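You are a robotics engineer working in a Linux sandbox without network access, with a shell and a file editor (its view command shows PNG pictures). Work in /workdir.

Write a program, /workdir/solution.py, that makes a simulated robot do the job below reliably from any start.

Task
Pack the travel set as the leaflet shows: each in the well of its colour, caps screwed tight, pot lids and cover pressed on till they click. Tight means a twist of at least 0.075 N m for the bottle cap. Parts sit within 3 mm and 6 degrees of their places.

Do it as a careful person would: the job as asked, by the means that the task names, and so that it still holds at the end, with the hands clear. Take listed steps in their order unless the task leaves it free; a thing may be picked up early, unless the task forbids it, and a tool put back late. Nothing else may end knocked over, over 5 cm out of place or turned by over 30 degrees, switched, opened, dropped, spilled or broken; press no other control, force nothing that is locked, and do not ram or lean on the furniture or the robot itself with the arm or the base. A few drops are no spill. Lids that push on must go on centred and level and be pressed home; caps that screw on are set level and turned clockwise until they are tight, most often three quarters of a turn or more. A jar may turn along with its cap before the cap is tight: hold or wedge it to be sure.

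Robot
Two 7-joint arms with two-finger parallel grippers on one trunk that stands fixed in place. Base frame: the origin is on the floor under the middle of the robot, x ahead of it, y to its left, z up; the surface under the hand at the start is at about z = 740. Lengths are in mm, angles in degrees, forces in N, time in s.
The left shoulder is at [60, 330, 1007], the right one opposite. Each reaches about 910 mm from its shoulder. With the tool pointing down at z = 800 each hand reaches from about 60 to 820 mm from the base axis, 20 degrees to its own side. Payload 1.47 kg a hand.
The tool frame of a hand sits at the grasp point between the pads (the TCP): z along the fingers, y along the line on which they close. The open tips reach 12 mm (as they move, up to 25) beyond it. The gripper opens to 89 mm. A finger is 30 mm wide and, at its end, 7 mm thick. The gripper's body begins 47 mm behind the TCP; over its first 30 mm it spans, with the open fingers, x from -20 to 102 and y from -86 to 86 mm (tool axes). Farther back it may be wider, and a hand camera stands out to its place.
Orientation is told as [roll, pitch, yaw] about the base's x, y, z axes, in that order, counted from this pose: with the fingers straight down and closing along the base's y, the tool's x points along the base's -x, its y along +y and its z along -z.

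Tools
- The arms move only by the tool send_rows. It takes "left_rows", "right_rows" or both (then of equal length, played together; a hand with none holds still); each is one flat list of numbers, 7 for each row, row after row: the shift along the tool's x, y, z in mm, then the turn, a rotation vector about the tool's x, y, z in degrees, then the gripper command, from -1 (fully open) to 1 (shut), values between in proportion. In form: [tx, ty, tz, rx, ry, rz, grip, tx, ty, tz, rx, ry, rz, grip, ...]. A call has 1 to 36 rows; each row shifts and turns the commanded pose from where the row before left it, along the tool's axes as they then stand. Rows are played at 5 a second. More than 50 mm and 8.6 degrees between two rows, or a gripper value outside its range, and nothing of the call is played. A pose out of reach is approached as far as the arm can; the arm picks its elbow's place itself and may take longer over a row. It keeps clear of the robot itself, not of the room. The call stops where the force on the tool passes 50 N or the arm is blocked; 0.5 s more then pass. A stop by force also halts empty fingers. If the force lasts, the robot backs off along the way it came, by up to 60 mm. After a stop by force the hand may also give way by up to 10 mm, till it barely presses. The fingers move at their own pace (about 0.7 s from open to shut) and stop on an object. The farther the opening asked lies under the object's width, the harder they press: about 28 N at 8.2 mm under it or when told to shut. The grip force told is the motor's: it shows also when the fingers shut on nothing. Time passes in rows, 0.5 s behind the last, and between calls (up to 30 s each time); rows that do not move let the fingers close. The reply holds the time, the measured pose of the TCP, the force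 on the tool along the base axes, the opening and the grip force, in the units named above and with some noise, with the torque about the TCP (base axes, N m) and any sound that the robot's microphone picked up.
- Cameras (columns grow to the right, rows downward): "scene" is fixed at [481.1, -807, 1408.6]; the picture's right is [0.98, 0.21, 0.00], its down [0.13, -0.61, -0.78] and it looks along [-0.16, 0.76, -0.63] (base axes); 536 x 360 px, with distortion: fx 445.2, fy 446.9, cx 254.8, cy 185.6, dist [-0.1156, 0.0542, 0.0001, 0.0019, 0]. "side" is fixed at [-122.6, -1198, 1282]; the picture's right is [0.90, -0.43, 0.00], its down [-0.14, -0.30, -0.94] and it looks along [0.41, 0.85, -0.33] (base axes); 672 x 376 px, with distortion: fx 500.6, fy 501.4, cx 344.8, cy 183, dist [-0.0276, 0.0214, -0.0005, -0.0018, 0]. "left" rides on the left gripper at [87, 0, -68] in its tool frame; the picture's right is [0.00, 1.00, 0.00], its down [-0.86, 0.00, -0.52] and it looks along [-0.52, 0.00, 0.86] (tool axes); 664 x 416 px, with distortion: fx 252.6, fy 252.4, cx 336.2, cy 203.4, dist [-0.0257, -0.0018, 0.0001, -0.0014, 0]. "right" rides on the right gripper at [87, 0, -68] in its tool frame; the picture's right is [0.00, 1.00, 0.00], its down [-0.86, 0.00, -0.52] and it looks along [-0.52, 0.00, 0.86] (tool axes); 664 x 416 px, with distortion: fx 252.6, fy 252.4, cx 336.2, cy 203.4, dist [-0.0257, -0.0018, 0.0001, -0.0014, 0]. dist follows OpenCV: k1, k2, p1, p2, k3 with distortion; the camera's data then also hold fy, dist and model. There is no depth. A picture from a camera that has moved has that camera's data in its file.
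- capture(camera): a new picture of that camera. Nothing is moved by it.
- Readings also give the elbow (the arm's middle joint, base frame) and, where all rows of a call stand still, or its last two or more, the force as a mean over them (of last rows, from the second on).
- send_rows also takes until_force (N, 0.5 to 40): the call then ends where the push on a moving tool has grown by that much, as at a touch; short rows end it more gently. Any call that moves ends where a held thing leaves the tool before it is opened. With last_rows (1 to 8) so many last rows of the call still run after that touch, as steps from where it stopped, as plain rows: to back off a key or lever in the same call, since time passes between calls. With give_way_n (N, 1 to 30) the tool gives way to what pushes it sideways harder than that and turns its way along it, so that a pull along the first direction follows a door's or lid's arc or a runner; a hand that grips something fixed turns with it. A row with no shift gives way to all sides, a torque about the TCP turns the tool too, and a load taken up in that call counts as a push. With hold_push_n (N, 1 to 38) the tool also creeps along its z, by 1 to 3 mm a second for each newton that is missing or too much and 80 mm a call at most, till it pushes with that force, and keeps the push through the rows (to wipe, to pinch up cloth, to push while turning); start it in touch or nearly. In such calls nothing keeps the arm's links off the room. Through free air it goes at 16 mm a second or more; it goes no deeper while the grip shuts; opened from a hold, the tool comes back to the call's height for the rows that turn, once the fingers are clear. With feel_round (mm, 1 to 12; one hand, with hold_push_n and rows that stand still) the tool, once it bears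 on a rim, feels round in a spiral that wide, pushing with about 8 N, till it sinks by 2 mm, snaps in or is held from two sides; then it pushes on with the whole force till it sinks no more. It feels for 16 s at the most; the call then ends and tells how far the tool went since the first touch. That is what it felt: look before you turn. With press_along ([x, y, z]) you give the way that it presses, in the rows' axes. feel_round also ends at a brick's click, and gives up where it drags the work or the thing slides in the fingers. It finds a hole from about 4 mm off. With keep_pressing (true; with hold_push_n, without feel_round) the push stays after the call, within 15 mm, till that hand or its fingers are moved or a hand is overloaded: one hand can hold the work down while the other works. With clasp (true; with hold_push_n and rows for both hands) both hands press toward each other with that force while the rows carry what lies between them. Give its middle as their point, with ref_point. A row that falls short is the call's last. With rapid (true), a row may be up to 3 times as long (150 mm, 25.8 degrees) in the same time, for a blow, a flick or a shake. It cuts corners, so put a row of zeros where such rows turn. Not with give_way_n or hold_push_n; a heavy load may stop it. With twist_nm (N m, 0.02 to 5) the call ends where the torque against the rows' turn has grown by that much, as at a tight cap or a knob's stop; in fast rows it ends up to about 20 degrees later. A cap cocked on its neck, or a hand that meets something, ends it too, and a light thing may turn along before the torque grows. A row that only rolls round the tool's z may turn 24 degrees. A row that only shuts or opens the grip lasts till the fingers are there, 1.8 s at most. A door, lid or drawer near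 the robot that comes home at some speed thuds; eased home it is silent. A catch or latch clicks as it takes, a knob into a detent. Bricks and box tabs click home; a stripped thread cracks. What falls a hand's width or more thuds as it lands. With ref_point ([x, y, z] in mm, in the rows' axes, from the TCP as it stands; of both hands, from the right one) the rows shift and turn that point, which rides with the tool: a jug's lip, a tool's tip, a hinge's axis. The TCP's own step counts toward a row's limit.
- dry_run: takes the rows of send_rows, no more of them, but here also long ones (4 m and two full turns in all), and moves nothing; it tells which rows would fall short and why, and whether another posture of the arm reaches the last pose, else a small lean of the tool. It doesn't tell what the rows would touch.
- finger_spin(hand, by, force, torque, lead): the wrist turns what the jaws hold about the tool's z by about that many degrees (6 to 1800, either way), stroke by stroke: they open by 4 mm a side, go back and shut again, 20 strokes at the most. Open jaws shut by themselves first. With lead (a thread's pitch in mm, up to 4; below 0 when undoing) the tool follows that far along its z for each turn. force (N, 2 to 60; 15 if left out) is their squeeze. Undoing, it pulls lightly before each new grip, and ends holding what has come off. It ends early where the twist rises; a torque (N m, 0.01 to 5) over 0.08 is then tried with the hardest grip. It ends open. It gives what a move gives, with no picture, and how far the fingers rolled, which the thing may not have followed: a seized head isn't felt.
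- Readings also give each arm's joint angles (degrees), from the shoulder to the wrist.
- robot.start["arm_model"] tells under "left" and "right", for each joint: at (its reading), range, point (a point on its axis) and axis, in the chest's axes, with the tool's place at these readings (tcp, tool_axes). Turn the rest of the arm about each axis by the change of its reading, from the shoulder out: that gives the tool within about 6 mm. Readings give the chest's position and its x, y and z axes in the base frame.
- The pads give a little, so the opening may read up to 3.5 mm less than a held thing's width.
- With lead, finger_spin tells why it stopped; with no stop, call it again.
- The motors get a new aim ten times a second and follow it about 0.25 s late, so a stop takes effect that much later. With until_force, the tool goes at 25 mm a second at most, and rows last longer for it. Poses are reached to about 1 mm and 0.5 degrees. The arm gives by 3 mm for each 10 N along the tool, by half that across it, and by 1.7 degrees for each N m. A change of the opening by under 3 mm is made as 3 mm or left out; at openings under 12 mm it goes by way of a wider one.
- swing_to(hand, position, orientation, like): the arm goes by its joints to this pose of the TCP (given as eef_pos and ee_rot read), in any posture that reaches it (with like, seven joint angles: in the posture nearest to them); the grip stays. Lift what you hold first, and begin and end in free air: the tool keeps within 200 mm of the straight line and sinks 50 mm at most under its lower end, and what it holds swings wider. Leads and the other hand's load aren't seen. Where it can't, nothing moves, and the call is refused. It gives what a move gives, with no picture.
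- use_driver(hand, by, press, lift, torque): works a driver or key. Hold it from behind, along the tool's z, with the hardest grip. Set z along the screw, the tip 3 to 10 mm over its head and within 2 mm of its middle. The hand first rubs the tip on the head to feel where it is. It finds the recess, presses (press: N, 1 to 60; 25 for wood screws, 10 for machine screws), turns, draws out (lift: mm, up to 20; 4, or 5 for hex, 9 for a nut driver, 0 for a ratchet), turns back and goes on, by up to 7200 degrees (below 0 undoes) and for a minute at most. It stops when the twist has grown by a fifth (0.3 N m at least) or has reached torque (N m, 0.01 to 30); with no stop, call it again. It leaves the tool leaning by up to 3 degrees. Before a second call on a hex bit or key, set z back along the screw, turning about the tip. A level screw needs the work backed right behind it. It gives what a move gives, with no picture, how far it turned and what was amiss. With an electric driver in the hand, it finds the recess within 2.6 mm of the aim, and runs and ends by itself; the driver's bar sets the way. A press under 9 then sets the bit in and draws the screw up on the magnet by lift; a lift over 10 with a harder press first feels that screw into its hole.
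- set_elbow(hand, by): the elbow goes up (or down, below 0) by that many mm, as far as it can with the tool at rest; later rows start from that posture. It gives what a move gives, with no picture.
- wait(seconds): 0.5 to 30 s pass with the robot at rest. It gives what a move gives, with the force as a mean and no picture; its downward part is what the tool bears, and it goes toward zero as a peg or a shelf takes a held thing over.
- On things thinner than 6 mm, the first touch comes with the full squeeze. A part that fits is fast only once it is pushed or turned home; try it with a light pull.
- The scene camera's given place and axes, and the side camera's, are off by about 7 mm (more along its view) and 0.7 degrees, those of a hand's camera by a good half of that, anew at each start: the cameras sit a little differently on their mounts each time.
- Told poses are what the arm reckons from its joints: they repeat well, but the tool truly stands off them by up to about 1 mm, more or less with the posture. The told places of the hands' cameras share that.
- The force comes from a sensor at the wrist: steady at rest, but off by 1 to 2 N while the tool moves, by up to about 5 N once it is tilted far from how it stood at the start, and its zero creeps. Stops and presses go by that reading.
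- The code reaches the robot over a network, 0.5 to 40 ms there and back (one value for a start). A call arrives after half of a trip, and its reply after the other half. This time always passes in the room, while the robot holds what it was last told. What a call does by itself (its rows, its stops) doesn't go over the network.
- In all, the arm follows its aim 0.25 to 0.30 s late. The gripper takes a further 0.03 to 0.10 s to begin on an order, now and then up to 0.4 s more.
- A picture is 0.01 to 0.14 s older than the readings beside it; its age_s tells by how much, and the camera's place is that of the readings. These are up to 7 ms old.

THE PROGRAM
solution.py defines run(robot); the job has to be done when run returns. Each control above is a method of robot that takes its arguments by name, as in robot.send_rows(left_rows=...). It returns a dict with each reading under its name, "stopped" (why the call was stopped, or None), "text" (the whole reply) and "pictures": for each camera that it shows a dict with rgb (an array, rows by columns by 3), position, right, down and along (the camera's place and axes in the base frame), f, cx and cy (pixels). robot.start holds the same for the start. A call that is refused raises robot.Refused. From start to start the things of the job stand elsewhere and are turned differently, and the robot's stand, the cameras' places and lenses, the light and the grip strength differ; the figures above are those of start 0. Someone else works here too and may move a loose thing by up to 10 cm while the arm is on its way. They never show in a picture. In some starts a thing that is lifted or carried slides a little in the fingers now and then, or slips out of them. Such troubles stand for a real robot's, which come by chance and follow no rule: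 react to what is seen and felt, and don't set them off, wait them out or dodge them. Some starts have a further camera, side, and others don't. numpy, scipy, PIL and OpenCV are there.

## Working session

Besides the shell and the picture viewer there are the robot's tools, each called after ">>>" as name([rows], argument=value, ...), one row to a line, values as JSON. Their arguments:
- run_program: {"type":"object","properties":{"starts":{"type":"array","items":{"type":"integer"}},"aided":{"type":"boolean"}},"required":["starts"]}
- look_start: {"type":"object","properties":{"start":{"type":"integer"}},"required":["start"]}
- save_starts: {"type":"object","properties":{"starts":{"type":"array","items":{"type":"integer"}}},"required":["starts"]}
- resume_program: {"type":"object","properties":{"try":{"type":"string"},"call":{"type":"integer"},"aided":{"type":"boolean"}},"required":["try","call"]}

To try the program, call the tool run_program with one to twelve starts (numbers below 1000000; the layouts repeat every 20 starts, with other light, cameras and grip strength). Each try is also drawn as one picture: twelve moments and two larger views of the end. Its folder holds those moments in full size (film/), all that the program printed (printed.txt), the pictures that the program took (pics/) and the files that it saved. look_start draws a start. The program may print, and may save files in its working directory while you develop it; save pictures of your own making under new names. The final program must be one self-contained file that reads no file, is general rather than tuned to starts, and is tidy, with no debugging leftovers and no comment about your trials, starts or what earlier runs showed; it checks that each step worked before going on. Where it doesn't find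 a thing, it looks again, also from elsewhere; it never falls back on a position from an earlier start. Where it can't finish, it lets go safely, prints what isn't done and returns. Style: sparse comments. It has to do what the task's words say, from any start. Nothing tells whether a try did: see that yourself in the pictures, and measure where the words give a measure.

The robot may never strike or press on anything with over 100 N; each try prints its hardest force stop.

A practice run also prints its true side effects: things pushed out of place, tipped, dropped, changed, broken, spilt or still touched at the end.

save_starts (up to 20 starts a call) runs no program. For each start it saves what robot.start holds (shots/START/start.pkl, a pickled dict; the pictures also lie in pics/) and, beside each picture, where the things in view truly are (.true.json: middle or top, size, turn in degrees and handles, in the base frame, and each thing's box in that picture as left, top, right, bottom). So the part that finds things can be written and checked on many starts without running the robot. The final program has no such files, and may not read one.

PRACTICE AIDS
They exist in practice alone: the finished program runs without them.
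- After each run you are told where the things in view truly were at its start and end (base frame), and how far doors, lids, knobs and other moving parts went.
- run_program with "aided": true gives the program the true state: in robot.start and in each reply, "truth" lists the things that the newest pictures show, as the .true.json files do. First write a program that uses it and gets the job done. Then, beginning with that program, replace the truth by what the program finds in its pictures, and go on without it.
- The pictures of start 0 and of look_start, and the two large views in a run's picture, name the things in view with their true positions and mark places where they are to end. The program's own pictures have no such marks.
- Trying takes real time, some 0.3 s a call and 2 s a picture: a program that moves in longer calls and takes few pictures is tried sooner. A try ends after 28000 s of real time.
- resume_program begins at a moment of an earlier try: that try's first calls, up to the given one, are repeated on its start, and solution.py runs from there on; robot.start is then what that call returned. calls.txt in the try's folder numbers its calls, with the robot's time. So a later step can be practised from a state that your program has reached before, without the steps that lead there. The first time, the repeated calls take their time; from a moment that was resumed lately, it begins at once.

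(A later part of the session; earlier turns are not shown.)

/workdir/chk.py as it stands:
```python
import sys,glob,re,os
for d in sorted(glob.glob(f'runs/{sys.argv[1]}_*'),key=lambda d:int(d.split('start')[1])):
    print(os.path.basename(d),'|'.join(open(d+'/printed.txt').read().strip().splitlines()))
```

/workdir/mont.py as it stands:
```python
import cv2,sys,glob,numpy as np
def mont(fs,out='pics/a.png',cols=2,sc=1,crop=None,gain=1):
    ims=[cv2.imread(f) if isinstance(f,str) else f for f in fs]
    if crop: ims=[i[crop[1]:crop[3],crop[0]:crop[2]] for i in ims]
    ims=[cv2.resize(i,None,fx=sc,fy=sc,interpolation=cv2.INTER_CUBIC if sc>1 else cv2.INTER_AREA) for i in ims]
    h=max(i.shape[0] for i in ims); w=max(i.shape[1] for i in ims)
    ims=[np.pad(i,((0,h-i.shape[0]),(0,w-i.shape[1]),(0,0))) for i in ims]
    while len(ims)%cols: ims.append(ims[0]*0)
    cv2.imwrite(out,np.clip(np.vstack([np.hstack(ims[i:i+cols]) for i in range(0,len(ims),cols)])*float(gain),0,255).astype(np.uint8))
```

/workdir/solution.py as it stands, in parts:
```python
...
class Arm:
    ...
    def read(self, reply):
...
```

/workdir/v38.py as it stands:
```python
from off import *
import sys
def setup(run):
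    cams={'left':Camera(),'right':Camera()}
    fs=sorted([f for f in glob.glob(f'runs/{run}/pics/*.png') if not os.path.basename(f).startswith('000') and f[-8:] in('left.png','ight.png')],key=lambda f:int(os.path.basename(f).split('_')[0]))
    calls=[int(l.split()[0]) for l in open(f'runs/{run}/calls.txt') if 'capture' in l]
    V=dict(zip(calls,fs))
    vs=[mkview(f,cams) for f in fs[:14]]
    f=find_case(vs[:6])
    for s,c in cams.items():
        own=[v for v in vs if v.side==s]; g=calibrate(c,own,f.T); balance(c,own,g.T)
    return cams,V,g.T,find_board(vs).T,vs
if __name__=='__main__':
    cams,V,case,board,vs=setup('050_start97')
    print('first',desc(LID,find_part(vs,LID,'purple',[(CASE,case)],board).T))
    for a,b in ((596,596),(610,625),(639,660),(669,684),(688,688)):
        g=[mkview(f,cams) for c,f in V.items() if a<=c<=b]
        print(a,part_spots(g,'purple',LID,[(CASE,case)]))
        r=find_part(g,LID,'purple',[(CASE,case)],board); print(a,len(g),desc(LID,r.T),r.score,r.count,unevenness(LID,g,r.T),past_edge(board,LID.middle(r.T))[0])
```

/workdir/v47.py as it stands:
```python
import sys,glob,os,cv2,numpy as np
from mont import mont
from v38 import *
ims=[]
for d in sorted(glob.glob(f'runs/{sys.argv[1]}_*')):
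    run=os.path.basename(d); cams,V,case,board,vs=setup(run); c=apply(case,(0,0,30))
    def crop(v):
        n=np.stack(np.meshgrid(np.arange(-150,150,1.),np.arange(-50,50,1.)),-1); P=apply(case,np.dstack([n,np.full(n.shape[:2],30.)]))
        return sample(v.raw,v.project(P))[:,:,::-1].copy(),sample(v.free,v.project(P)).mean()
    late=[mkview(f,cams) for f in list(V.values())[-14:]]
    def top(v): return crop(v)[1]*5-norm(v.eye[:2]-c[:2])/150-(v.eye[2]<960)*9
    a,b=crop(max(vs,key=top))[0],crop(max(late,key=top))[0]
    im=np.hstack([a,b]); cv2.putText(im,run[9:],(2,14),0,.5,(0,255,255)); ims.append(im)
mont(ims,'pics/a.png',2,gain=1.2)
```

```bash
cd /workdir && python v47.py 062 2>&1 | tail -2; python chk.py 2>&1 | tail -5; cmp solution.py bak/final_062.py && cmp solution.py runs/062_start139/solution.py && echo "final file = tested file"
```

```text
Traceback (most recent call last):
  File "/workdir/chk.py", line 2, in <module>
    for d in sorted(glob.glob(f'runs/{sys.argv[1]}_*'),key=lambda d:int(d.split('start')[1])):
                                      ~~~~~~~~^^^
IndexError: list index out of range
final file = tested file
```

View /workdir/pics/a.png

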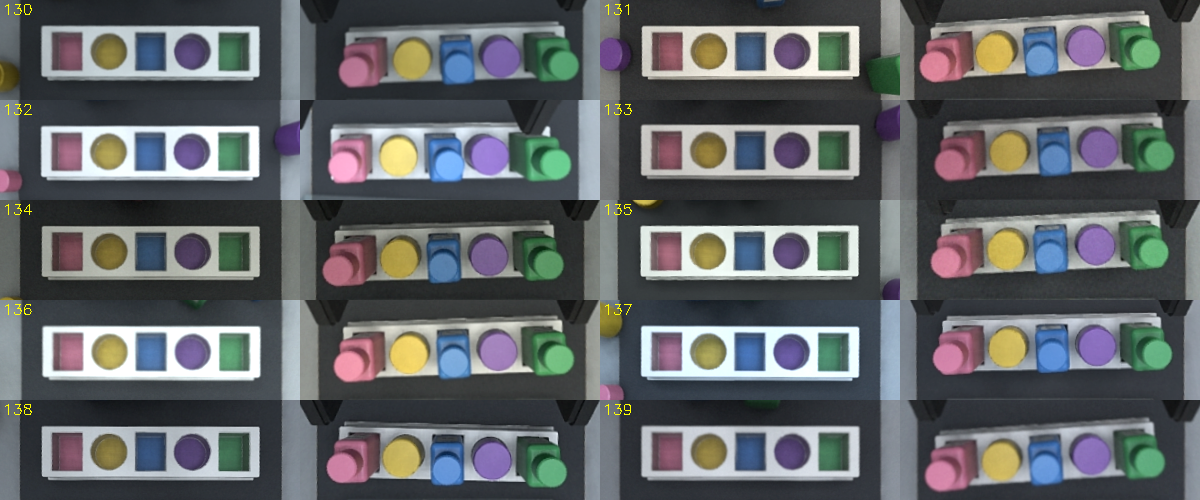

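```bash
cd /workdir && python - <<'E'
import ast,re
s=open('solution.py').read(); t=ast.parse(s)
names=[n.name for n in ast.walk(t) if isinstance(n,(ast.FunctionDef,ast.ClassDef))]+[x.id for n in t.body if isinstance(n,ast.Assign) for g in n.targets for x in ast.walk(g) if isinstance(x,ast.Name)]
print('unused:',[n for n in names if not n.startswith('__') and n!='run' and len(re.findall(r'\b'+n+r'\b',s))<2])
print('imports:',[ast.unparse(n) for n in ast.walk(t) if isinstance(n,(ast.Import,ast.ImportFrom))])
print('trial words:',re.findall(r'(?i)\b(?:trial|debug|start \d+|runs/|aided)\b',s))
E
```

```text
unused: []
imports: ['import itertools', 'from dataclasses import dataclass', 'from functools import cached_property', 'import cv2', 'import numpy as np', 'from numpy.linalg import inv, norm', 'from scipy.spatial import ConvexHull, cKDTree', 'from scipy.spatial.transform import Rotation']
trial words: []
```

>>> run_program(starts=[140,141,142,143,144,145,146,147,148,149])

```text
start 140: the program ran to its end; ended at 954 s after 655 calls; force stops 0; side effects: none; picture: runs/063_start140/film.png
truly, at the start (base frame, mm): travel case middle [409.0, -116.0, 758.0], turned -90.0 degrees; travel bottle middle [452.0, -349.0, 774.0], turned 74.0 degrees; cream pot middle [314.0, 3.0, 763.0], turned -113.0 degrees; travel bottle middle [330.0, -56.0, 780.0], turned -90.0 degrees; cream pot middle [316.0, -196.0, 763.0], turned -33.0 degrees; travel bottle middle [329.0, -116.0, 780.0], turned -90.0 degrees; bottle cap middle [344.0, 100.0, 748.0], turned -47.0 degrees; pot lid middle [246.0, 89.0, 746.0], turned 144.0 degrees; bottle cap middle [255.0, -347.0, 748.0], turned 33.0 degrees; pot lid middle [243.0, 8.0, 752.0], turned 105.0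 degrees; bottle cap middle [266.0, -175.0, 754.0], turned -90.0 degrees; case cover middle [496.0, -117.0, 786.0], turned -90.0 degrees; black work board middle [384.0, -116.0, 743.0], turned -90.0 degrees; travel leaflet middle [693.0, -18.0, 873.0], turned -92.0 degrees
truly, at the end (base frame, mm): travel case middle [413.0, -116.0, 758.0], turned -93.0 degrees; travel bottle middle [418.0, -30.0, 786.0], turned 85.0 degrees; cream pot middle [415.0, -73.0, 769.0], turned -146.0 degrees; travel bottle middle [413.0, -116.0, 786.0], turned -95.0 degrees; cream pot middle [411.0, -159.0, 769.0], turned 9.0 degrees; travel bottle middle [409.0, -202.0, 786.0], turned -95.0 degrees; bottle cap middle [418.0, -30.0, 817.0], turned -95.0 degrees; pot lid middle [415.0, -73.0, 786.0], turned 96.0 degrees; bottle cap middle [413.0, -116.0, 817.0], turned 120.0 degrees; pot lid middle [411.0, -159.0, 786.0], turned 72.0 degrees; bottle cap middle [409.0, -202.0, 817.0], turned -21.0 degrees; case cover middle [413.0, -116.0, 792.0], turned -93.0 degrees; yellow t-shirt middle [332.0, -602.0, 763.0], its own corners (two of the hem, then the upper outer ends) [[243.0, -622.0, 742.0], [313.0, -681.0, 755.0], [388.0, -690.0, 751.0], [297.0, -501.0, 741.0]], the middle of its top edge [439.0, -635.0, 754.0], 24% lying open; folded white t-shirt middle [568.0, -614.0, 770.0], turned -89.0 degrees; folded teal t-shirt middle [575.0, -608.0, 750.0], turned -91.0 degrees
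the purple pot isn't where it was
the cover slid in the fingers
The set is packed.

start 141: the program ran to its end; ended at 837 s after 594 calls; force stops 0; side effects: none; picture: runs/063_start141/film.png
truly, at the start (base frame, mm): travel case middle [403.0, -65.0, 758.0], turned -90.0 degrees; travel bottle middle [298.0, -187.0, 780.0], turned -151.0 degrees; cream pot middle [420.0, 95.0, 761.0], turned -34.0 degrees; travel bottle middle [323.0, -5.0, 780.0], turned -90.0 degrees; cream pot middle [302.0, -262.0, 757.0], turned -62.0 degrees; travel bottle middle [417.0, -277.0, 774.0], turned -121.0 degrees; bottle cap middle [256.0, -42.0, 754.0], turned -105.0 degrees; pot lid middle [333.0, 96.0, 750.0], turned -23.0 degrees; bottle cap middle [265.0, -128.0, 754.0], turned 126.0 degrees; pot lid middle [258.0, 113.0, 746.0], turned 10.0 degrees; bottle cap middle [240.0, -283.0, 748.0], turned -25.0 degrees; case cover middle [490.0, -65.0, 786.0], turned -90.0 degrees; black work board middle [378.0, -65.0, 743.0], turned -90.0 degrees; travel leaflet middle [685.0, -98.0, 873.0], turned -82.0 degrees
truly, at the end (base frame, mm): travel case middle [410.0, -58.0, 758.0], turned -91.0 degrees; travel bottle middle [411.0, 28.0, 786.0], turned -93.0 degrees; cream pot middle [410.0, -15.0, 769.0], turned -82.0 degrees; travel bottle middle [410.0, -58.0, 786.0], turned -93.0 degrees; cream pot middle [409.0, -100.0, 769.0], turned 10.0 degrees; travel bottle middle [409.0, -143.0, 786.0], turned -93.0 degrees; bottle cap middle [411.0, 28.0, 817.0], turned -77.0 degrees; pot lid middle [410.0, -15.0, 786.0], turned 4.0 degrees; bottle cap middle [410.0, -58.0, 817.0], turned 172.0 degrees; pot lid middle [409.0, -100.0, 786.0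], turned -5.0 degrees; bottle cap middle [409.0, -143.0, 817.0], turned -38.0 degrees; case cover middle [410.0, -57.0, 793.0], turned -91.0 degrees; yellow t-shirt middle [332.0, -552.0, 763.0], its own corners (two of the hem, then the upper outer ends) [[243.0, -572.0, 742.0], [313.0, -631.0, 755.0], [388.0, -640.0, 751.0], [297.0, -451.0, 741.0]], the middle of its top edge [439.0, -585.0, 754.0], 24% lying open; folded white t-shirt middle [568.0, -564.0, 770.0], turned -89.0 degrees; folded teal t-shirt middle [574.0, -558.0, 750.0], turned -91.0 degrees
the blue bottle slipped out of the fingers
The set is packed.

start 142: the program ran to its end; ended at 867 s after 591 calls; force stops 0; side effects: none; picture: runs/063_start142/film.png
truly, at the start (base frame, mm): travel case middle [403.0, 35.0, 758.0], turned -90.0 degrees; travel bottle middle [279.0, -18.0, 780.0], turned -57.0 degrees; cream pot middle [234.0, 233.0, 757.0], turned 177.0 degrees; travel bottle middle [323.0, 95.0, 780.0], turned -90.0 degrees; cream pot middle [421.0, -200.0, 757.0], turned -25.0 degrees; travel bottle middle [323.0, 35.0, 780.0], turned -90.0 degrees; bottle cap middle [263.0, -157.0, 748.0], turned -79.0 degrees; pot lid middle [234.0, 82.0, 752.0], turned 159.0 degrees; bottle cap middle [260.0, -85.0, 754.0], turned -90.0 degrees; pot lid middle [459.0, 270.0, 746.0], turned 178.0 degrees; bottle cap middle [285.0, 247.0, 748.0], turned -67.0 degrees; case cover middle [497.0, 80.0, 775.0], turned 84.0 degrees; black work board middle [378.0, 35.0, 743.0], turned -90.0 degrees; travel leaflet middle [696.0, 13.0, 873.0], turned -88.0 degrees
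truly, at the end (base frame, mm): travel case middle [399.0, 43.0, 758.0], turned -90.0 degrees; travel bottle middle [400.0, 129.0, 786.0], turned -93.0 degrees; cream pot middle [399.0, 87.0, 769.0], turned -170.0 degrees; travel bottle middle [399.0, 43.0, 786.0], turned -93.0 degrees; cream pot middle [398.0, 0.0, 769.0], turned 48.0 degrees; travel bottle middle [399.0, -43.0, 786.0], turned -93.0 degrees; bottle cap middle [400.0, 129.0, 817.0], turned -30.0 degrees; pot lid middle [399.0, 87.0, 786.0], turned 128.0 degrees; bottle cap middle [399.0, 43.0, 817.0], turned -42.0 degrees; pot lid middle [398.0, 0.0, 786.0], turned 102.0 degrees; bottle cap middle [399.0, -43.0, 817.0], turned -21.0 degrees; case cover middle [399.0, 43.0, 792.0], turned 90.0 degrees; yellow t-shirt middle [332.0, -452.0, 763.0], its own corners (two of the hem, then the upper outer ends) [[243.0, -472.0, 742.0], [313.0, -531.0, 755.0], [387.0, -540.0, 751.0], [297.0, -351.0, 741.0]], the middle of its top edge [439.0, -485.0, 754.0], 24% lying open; folded white t-shirt middle [568.0, -464.0, 770.0], turned -89.0 degrees; folded teal t-shirt middle [574.0, -459.0, 750.0], turned -91.0 degrees
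The set is packed.

start 143: the program ran to its end; ended at 851 s after 573 calls; force stops 0; side effects: none; picture: runs/063_start143/film.png
truly, at the start (base frame, mm): travel case middle [455.0, -41.0, 758.0], turned -95.0 degrees; travel bottle middle [370.0, -93.0, 780.0], turned -95.0 degrees; cream pot middle [374.0, 213.0, 757.0], turned 3.0 degrees; travel bottle middle [383.0, -228.0, 774.0], turned 43.0 degrees; cream pot middle [379.0, -156.0, 763.0], turned -95.0 degrees; travel bottle middle [372.0, -6.0, 780.0], turned 9.0 degrees; bottle cap middle [425.0, 209.0, 748.0], turned 1.0 degrees; pot lid middle [498.0, 158.0, 746.0], turned -160.0 degrees; bottle cap middle [289.0, -103.0, 754.0], turned -152.0 degrees; pot lid middle [297.0, 111.0, 751.0], turned 92.0 degrees; bottle cap middle [281.0, -206.0, 748.0], turned -64.0 degrees; case cover middle [542.0, -49.0, 786.0], turned -95.0 degrees; black work board middle [430.0, -38.0, 743.0], turned -95.0 degrees; travel leaflet middle [760.0, -69.0, 873.0], turned -107.0 degrees; yellow t-shirt middle [382.0, -502.0, 763.0], its own corners (two of the hem, then the upper outer ends) [[293.0, -522.0, 742.0], [363.0, -581.0, 755.0], [437.0, -590.0, 751.0], [347.0, -401.0, 741.0]], the middle of its top edge [489.0, -535.0, 754.0], 24% lying open
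truly, at the end (base frame, mm): travel case middle [454.0, -42.0, 758.0], turned -93.0 degrees; travel bottle middle [459.0, 44.0, 786.0], turned -95.0 degrees; cream pot middle [456.0, 1.0, 769.0], turned -85.0 degrees; travel bottle middle [454.0, -42.0, 786.0], turned 85.0 degrees; cream pot middle [451.0, -86.0, 769.0], turned -38.0 degrees; travel bottle middle [449.0, -128.0, 786.0], turned 84.0 degrees; bottle cap middle [459.0, 43.0, 817.0], turned -76.0 degrees; pot lid middle [456.0, 1.0, 786.0], turned 120.0 degrees; bottle cap middle [454.0, -42.0, 817.0], turned -110.0 degrees; pot lid middle [451.0, -86.0, 786.0], turned 49.0 degrees; bottle cap middle [449.0, -128.0, 817.0], turned 23.0 degrees; case cover middle [454.0, -42.0, 792.0], turned -93.0 degrees; yellow t-shirt middle [382.0, -502.0, 763.0], its own corners (two of the hem, then the upper outer ends) [[293.0, -522.0, 742.0], [363.0, -581.0, 755.0], [437.0, -590.0, 751.0], [347.0, -401.0, 741.0]], the middle of its top edge [489.0, -535.0, 754.0], 24% lying open; folded white t-shirt middle [618.0, -514.0, 770.0], turned -89.0 degrees; folded teal t-shirt middle [624.0, -508.0, 750.0], turned -91.0 degrees
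The set is packed.

start 144: the program ran to its end; ended at 876 s after 586 calls; force stops 0; side effects: none; picture: runs/063_start144/film.png
truly, at the start (base frame, mm): travel case middle [453.0, -15.0, 758.0], turned -90.0 degrees; travel bottle middle [360.0, -116.0, 780.0], turned -12.0 degrees; cream pot middle [361.0, 208.0, 757.0], turned 84.0 degrees; travel bottle middle [381.0, 7.0, 780.0], turned 101.0 degrees; cream pot middle [464.0, -176.0, 761.0], turned -150.0 degrees; travel bottle middle [428.0, -263.0, 774.0], turned -53.0 degrees; bottle cap middle [466.0, 132.0, 754.0], turned 49.0 degrees; pot lid middle [293.0, 13.0, 752.0], turned -114.0 degrees; bottle cap middle [310.0, -135.0, 754.0], turned -90.0 degrees; pot lid middle [278.0, 136.0, 749.0], turned 174.0 degrees; bottle cap middle [276.0, -79.0, 752.0], turned -122.0 degrees; case cover middle [540.0, -15.0, 786.0], turned -90.0 degrees; black work board middle [428.0, -15.0, 743.0], turned -90.0 degrees; travel leaflet middle [728.0, -105.0, 873.0], turned -93.0 degrees; yellow t-shirt middle [382.0, -502.0, 763.0], its own corners (two of the hem, then the upper outer ends) [[293.0, -522.0, 742.0], [363.0, -581.0, 755.0], [437.0, -590.0, 751.0], [347.0, -401.0, 741.0]], the middle of its top edge [489.0, -535.0, 754.0], 24% lying open
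truly, at the end (base frame, mm): travel case middle [456.0, -19.0, 758.0], turned -88.0 degrees; travel bottle middle [453.0, 67.0, 786.0], turned -89.0 degrees; cream pot middle [454.0, 24.0, 769.0], turned 11.0 degrees; travel bottle middle [456.0, -19.0, 786.0], turned 90.0 degrees; cream pot middle [457.0, -62.0, 769.0], turned -89.0 degrees; travel bottle middle [460.0, -105.0, 786.0], turned -90.0 degrees; bottle cap middle [453.0, 67.0, 817.0], turned -144.0 degrees; pot lid middle [454.0, 24.0, 787.0], turned -142.0 degrees; bottle cap middle [456.0, -19.0, 817.0], turned -40.0 degrees; pot lid middle [457.0, -62.0, 786.0], turned -121.0 degrees; bottle cap middle [460.0, -105.0, 817.0], turned -79.0 degrees; case cover middle [456.0, -19.0, 792.0], turned -88.0 degrees; yellow t-shirt middle [382.0, -502.0, 763.0], its own corners (two of the hem, then the upper outer ends) [[293.0, -522.0, 742.0], [363.0, -581.0, 755.0], [437.0, -590.0, 751.0], [347.0, -401.0, 741.0]], the middle of its top edge [489.0, -535.0, 754.0], 24% lying open; folded white t-shirt middle [618.0, -514.0, 770.0], turned -89.0 degrees; folded teal t-shirt middle [624.0, -508.0, 750.0], turned -91.0 degrees
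The set is packed.

start 145: the program ran to its end; ended at 907 s after 609 calls; force stops 0; side effects: none; picture: runs/063_start145/film.png
truly, at the start (base frame, mm): travel case middle [453.0, -115.0, 758.0], turned -90.0 degrees; travel bottle middle [358.0, -329.0, 774.0], turned 98.0 degrees; cream pot middle [342.0, 97.0, 757.0], turned -135.0 degrees; travel bottle middle [377.0, -179.0, 780.0], turned -139.0 degrees; cream pot middle [477.0, -367.0, 757.0], turned 154.0 degrees; travel bottle middle [373.0, -115.0, 780.0], turned -90.0 degrees; bottle cap middle [369.0, 19.0, 754.0], turned -35.0 degrees; pot lid middle [301.0, -155.0, 752.0], turned 151.0 degrees; bottle cap middle [284.0, -245.0, 754.0], turned -117.0 degrees; pot lid middle [310.0, -55.0, 752.0], turned -90.0 degrees; bottle cap middle [381.0, -43.0, 754.0], turned -61.0 degrees; case cover middle [565.0, -161.0, 775.0], turned -83.0 degrees; black work board middle [428.0, -115.0, 743.0], turned -90.0 degrees; travel leaflet middle [749.0, -176.0, 873.0], turned -86.0 degrees
truly, at the end (base frame, mm): travel case middle [457.0, -120.0, 758.0], turned -92.0 degrees; travel bottle middle [460.0, -34.0, 786.0], turned 85.0 degrees; cream pot middle [458.0, -77.0, 769.0], turned -179.0 degrees; travel bottle middle [457.0, -120.0, 786.0], turned -95.0 degrees; cream pot middle [455.0, -163.0, 769.0], turned -119.0 degrees; travel bottle middle [453.0, -206.0, 786.0], turned -95.0 degrees; bottle cap middle [460.0, -34.0, 817.0], turned 14.0 degrees; pot lid middle [458.0, -77.0, 786.0], turned -151.0 degrees; bottle cap middle [457.0, -120.0, 817.0], turned -131.0 degrees; pot lid middle [455.0, -163.0, 786.0], turned -46.0 degrees; bottle cap middle [453.0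, -206.0, 817.0], turned -119.0 degrees; case cover middle [457.0, -120.0, 792.0], turned 88.0 degrees; yellow t-shirt middle [382.0, -602.0, 763.0], its own corners (two of the hem, then the upper outer ends) [[293.0, -622.0, 742.0], [363.0, -681.0, 755.0], [438.0, -690.0, 751.0], [347.0, -501.0, 741.0]], the middle of its top edge [489.0, -635.0, 754.0], 24% lying open; folded white t-shirt middle [618.0, -614.0, 770.0], turned -89.0 degrees; folded teal t-shirt middle [625.0, -608.0, 750.0], turned -91.0 degrees
The set is packed.

start 146: the program ran to its end; ended at 907 s after 619 calls; force stops 0; side effects: none; picture: runs/063_start146/film.png
truly, at the start (base frame, mm): travel case middle [403.0, -65.0, 758.0], turned -90.0 degrees; travel bottle middle [367.0, -258.0, 774.0], turned 112.0 degrees; cream pot middle [328.0, 70.0, 763.0], turned -117.0 degrees; travel bottle middle [309.0, -131.0, 780.0], turned 93.0 degrees; cream pot middle [431.0, -214.0, 763.0], turned 12.0 degrees; travel bottle middle [323.0, -65.0, 780.0], turned -90.0 degrees; bottle cap middle [296.0, 151.0, 748.0], turned -170.0 degrees; pot lid middle [237.0, -94.0, 752.0], turned 150.0 degrees; bottle cap middle [259.0, -197.0, 754.0], turned -111.0 degrees; pot lid middle [260.0, -5.0, 752.0], turned -90.0 degrees; bottle cap middle [249.0, 143.0, 748.0], turned -60.0 degrees; case cover middle [490.0, -65.0, 786.0], turned -90.0 degrees; black work board middle [378.0, -65.0, 743.0], turned -90.0 degrees; travel leaflet middle [640.0, -12.0, 873.0], turned -89.0 degrees; folded white t-shirt middle [568.0, -564.0, 770.0], turned -89.0 degrees; folded teal t-shirt middle [574.0, -558.0, 750.0], turned -91.0 degrees
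truly, at the end (base frame, mm): travel case middle [409.0, -70.0, 758.0], turned -93.0 degrees; travel bottle middle [413.0, 16.0, 786.0], turned 85.0 degrees; cream pot middle [411.0, -28.0, 769.0], turned -123.0 degrees; travel bottle middle [409.0, -70.0, 786.0], turned 85.0 degrees; cream pot middle [406.0, -114.0, 769.0], turned 6.0 degrees; travel bottle middle [405.0, -156.0, 786.0], turned -95.0 degrees; bottle cap middle [413.0, 16.0, 817.0], turned 127.0 degrees; pot lid middle [411.0, -28.0, 786.0], turned 176.0 degrees; bottle cap middle [409.0, -70.0, 817.0], turned -126.0 degrees; pot lid middle [406.0, -114.0, 786.0], turned -63.0 degrees; bottle cap middle [405.0, -156.0, 817.0], turned -108.0 degrees; case cover middle [409.0, -70.0, 793.0], turned -93.0 degrees; yellow t-shirt middle [332.0, -552.0, 763.0], its own corners (two of the hem, then the upper outer ends) [[243.0, -572.0, 742.0], [313.0, -631.0, 755.0], [388.0, -640.0, 751.0], [297.0, -451.0, 741.0]], the middle of its top edge [439.0, -585.0, 754.0], 24% lying open; folded white t-shirt middle [568.0, -564.0, 770.0], turned -89.0 degrees; folded teal t-shirt middle [574.0, -558.0, 750.0], turned -91.0 degrees
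something is in the way of the cover
the cover slipped out of the fingers
The set is packed.

start 147: the program ran to its end; ended at 954 s after 677 calls; force stops 0; side effects: none; picture: runs/063_start147/film.png
truly, at the start (base frame, mm): travel case middle [405.0, 69.0, 758.0], turned -86.0 degrees; travel bottle middle [315.0, -14.0, 780.0], turned -169.0 degrees; cream pot middle [247.0, 182.0, 763.0], turned 83.0 degrees; travel bottle middle [323.0, 95.0, 780.0], turned -90.0 degrees; cream pot middle [393.0, -149.0, 757.0], turned 157.0 degrees; travel bottle middle [323.0, 35.0, 780.0], turned -90.0 degrees; bottle cap middle [259.0, -64.0, 754.0], turned 96.0 degrees; pot lid middle [248.0, 247.0, 746.0], turned -10.0 degrees; bottle cap middle [245.0, -201.0, 748.0], turned -36.0 degrees; pot lid middle [237.0, 102.0, 752.0], turned 33.0 degrees; bottle cap middle [357.0, 241.0, 748.0], turned -61.0 degrees; case cover middle [490.0, 35.0, 786.0], turned -90.0 degrees; black work board middle [378.0, 35.0, 743.0], turned -90.0 degrees; travel leaflet middle [696.0, -48.0, 873.0], turned -78.0 degrees
truly, at the end (base frame, mm): travel case middle [410.0, 68.0, 758.0], turned -88.0 degrees; travel bottle middle [407.0, 154.0, 786.0], turned -90.0 degrees; cream pot middle [408.0, 110.0, 769.0], turned 102.0 degrees; travel bottle middle [410.0, 68.0, 786.0], turned -90.0 degrees; cream pot middle [412.0, 25.0, 769.0], turned -114.0 degrees; travel bottle middle [413.0, -18.0, 786.0], turned -90.0 degrees; bottle cap middle [407.0, 154.0, 817.0], turned 127.0 degrees; pot lid middle [408.0, 110.0, 786.0], turned 10.0 degrees; bottle cap middle [410.0, 68.0, 817.0], turned -140.0 degrees; pot lid middle [412.0, 25.0, 786.0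], turned -10.0 degrees; bottle cap middle [413.0, -18.0, 817.0], turned -149.0 degrees; case cover middle [410.0, 68.0, 792.0], turned -88.0 degrees; yellow t-shirt middle [332.0, -452.0, 763.0], its own corners (two of the hem, then the upper outer ends) [[243.0, -472.0, 742.0], [313.0, -531.0, 755.0], [387.0, -540.0, 751.0], [297.0, -351.0, 741.0]], the middle of its top edge [439.0, -485.0, 754.0], 24% lying open; folded white t-shirt middle [568.0, -464.0, 770.0], turned -89.0 degrees; folded teal t-shirt middle [574.0, -458.0, 750.0], turned -91.0 degrees
the blue bottle slipped out of the fingers
the green bottle slipped out of the fingers
the blue cap slipped out of the fingers
The set is packed.

start 148: the program ran to its end; ended at 915 s after 593 calls; force stops 0; side effects: none; picture: runs/063_start148/film.png
truly, at the start (base frame, mm): travel case middle [453.0, -65.0, 758.0], turned -90.0 degrees; travel bottle middle [496.0, -286.0, 774.0], turned 93.0 degrees; cream pot middle [355.0, 12.0, 763.0], turned -76.0 degrees; travel bottle middle [341.0, -112.0, 780.0], turned 81.0 degrees; cream pot middle [343.0, -202.0, 763.0], turned 111.0 degrees; travel bottle middle [400.0, -279.0, 774.0], turned 34.0 degrees; bottle cap middle [289.0, -283.0, 748.0], turned -179.0 degrees; pot lid middle [313.0, 146.0, 746.0], turned -21.0 degrees; bottle cap middle [294.0, -187.0, 754.0], turned 93.0 degrees; pot lid middle [302.0, -16.0, 752.0], turned 87.0 degrees; bottle cap middle [444.0, 142.0, 748.0], turned -112.0 degrees; case cover middle [562.0, -33.0, 775.0], turned 91.0 degrees; black work board middle [428.0, -65.0, 743.0], turned -90.0 degrees; yellow t-shirt middle [382.0, -552.0, 763.0], its own corners (two of the hem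, then the upper outer ends) [[293.0, -572.0, 742.0], [363.0, -631.0, 755.0], [438.0, -640.0, 751.0], [347.0, -451.0, 741.0]], the middle of its top edge [489.0, -585.0, 754.0], 24% lying open; travel leaflet middle [767.0, -61.0, 873.0], turned -84.0 degrees; folded white t-shirt middle [618.0, -564.0, 770.0], turned -89.0 degrees
truly, at the end (base frame, mm): travel case middle [462.0, -63.0, 758.0], turned -92.0 degrees; travel bottle middle [465.0, 23.0, 786.0], turned 86.0 degrees; cream pot middle [463.0, -20.0, 769.0], turned -123.0 degrees; travel bottle middle [461.0, -63.0, 786.0], turned 86.0 degrees; cream pot middle [460.0, -107.0, 769.0], turned 168.0 degrees; travel bottle middle [458.0, -149.0, 786.0], turned 86.0 degrees; bottle cap middle [465.0, 23.0, 817.0], turned 167.0 degrees; pot lid middle [463.0, -20.0, 786.0], turned -82.0 degrees; bottle cap middle [461.0, -63.0, 817.0], turned 169.0 degrees; pot lid middle [460.0, -107.0, 786.0], turned 129.0 degrees; bottle cap middle [458.0, -149.0, 817.0], turned -169.0 degrees; case cover middle [462.0, -63.0, 792.0], turned 88.0 degrees; yellow t-shirt middle [382.0, -552.0, 763.0], its own corners (two of the hem, then the upper outer ends) [[293.0, -572.0, 742.0], [363.0, -631.0, 755.0], [438.0, -640.0, 751.0], [347.0, -451.0, 741.0]], the middle of its top edge [489.0, -585.0, 754.0], 24% lying open; folded white t-shirt middle [618.0, -564.0, 770.0], turned -89.0 degrees; folded teal t-shirt middle [624.0, -558.0, 750.0], turned -91.0 degrees
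The set is packed.

start 149: the program ran to its end; ended at 989 s after 683 calls; force stops 0; side effects: none; picture: runs/063_start149/film.png
truly, at the start (base frame, mm): travel case middle [466.0, 44.0, 758.0], turned -90.0 degrees; travel bottle middle [373.0, -75.0, 780.0], turned -90.0 degrees; cream pot middle [344.0, 124.0, 763.0], turned 35.0 degrees; travel bottle middle [319.0, -138.0, 780.0], turned -175.0 degrees; cream pot middle [479.0, -172.0, 762.0], turned -176.0 degrees; travel bottle middle [378.0, 19.0, 780.0], turned -48.0 degrees; bottle cap middle [287.0, 178.0, 748.0], turned -89.0 degrees; pot lid middle [310.0, -15.0, 752.0], turned -90.0 degrees; bottle cap middle [311.0, -250.0, 748.0], turned -5.0 degrees; pot lid middle [310.0, 45.0, 752.0], turned -90.0 degrees; bottle cap middle [310.0, -75.0, 754.0], turned -90.0 degrees; case cover middle [540.0, -15.0, 786.0], turned -90.0 degrees; black work board middle [428.0, -15.0, 743.0], turned -90.0 degrees; travel leaflet middle [733.0, -72.0, 873.0], turned -84.0 degrees
truly, at the end (base frame, mm): travel case middle [469.0, 41.0, 758.0], turned -93.0 degrees; travel bottle middle [474.0, 127.0, 786.0], turned -95.0 degrees; cream pot middle [471.0, 83.0, 769.0], turned -30.0 degrees; travel bottle middle [469.0, 41.0, 786.0], turned -96.0 degrees; cream pot middle [466.0, -1.0, 769.0], turned -118.0 degrees; travel bottle middle [464.0, -45.0, 786.0], turned -96.0 degrees; bottle cap middle [474.0, 127.0, 817.0], turned -152.0 degrees; pot lid middle [471.0, 83.0, 786.0], turned -48.0 degrees; bottle cap middle [469.0, 41.0, 817.0], turned 67.0 degrees; pot lid middle [466.0, -1.0, 786.0], turned -139.0 degrees; bottle cap middle [464.0, -45.0, 817.0], turned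 -45.0 degrees; case cover middle [469.0, 41.0, 792.0], turned -93.0 degrees; yellow t-shirt middle [382.0, -502.0, 763.0], its own corners (two of the hem, then the upper outer ends) [[293.0, -522.0, 742.0], [363.0, -581.0, 755.0], [437.0, -590.0, 751.0], [347.0, -401.0, 741.0]], the middle of its top edge [489.0, -535.0, 754.0], 24% lying open; folded white t-shirt middle [618.0, -514.0, 770.0], turned -89.0 degrees; folded teal t-shirt middle [624.0, -508.0, 750.0], turned -91.0 degrees
the fingers missed the purple pot
the cover slid in the fingers
The set is packed.
```

```bash
cd /workdir && python v47.py 063 2>&1 | tail -2; cmp solution.py runs/063_start149/solution.py && echo "final file = tested file"; cat runs/06[23]_start1*/printed.txt | sed -E 's/the (pink|blue|green|yellow|purple) /the /' | sort | uniq -c
```

```text
final file = tested file
     20 The set is packed.
      1 something is in the way of the cover
      4 the bottle slipped out of the fingers
      3 the cap slipped out of the fingers
      2 the cover slid in the fingers
      1 the cover slipped out of the fingers
      2 the fingers missed the cap
      1 the fingers missed the pot
      1 the pot isn't where it was
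      1 the pot slid in the fingers
      1 the pot slipped out of the fingers
```

View /workdir/pics/a.png

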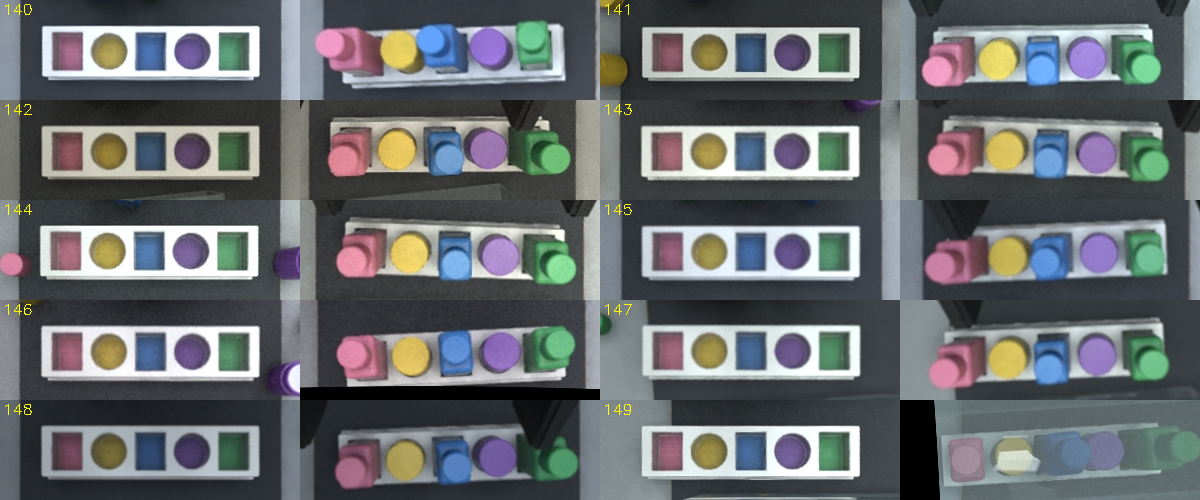

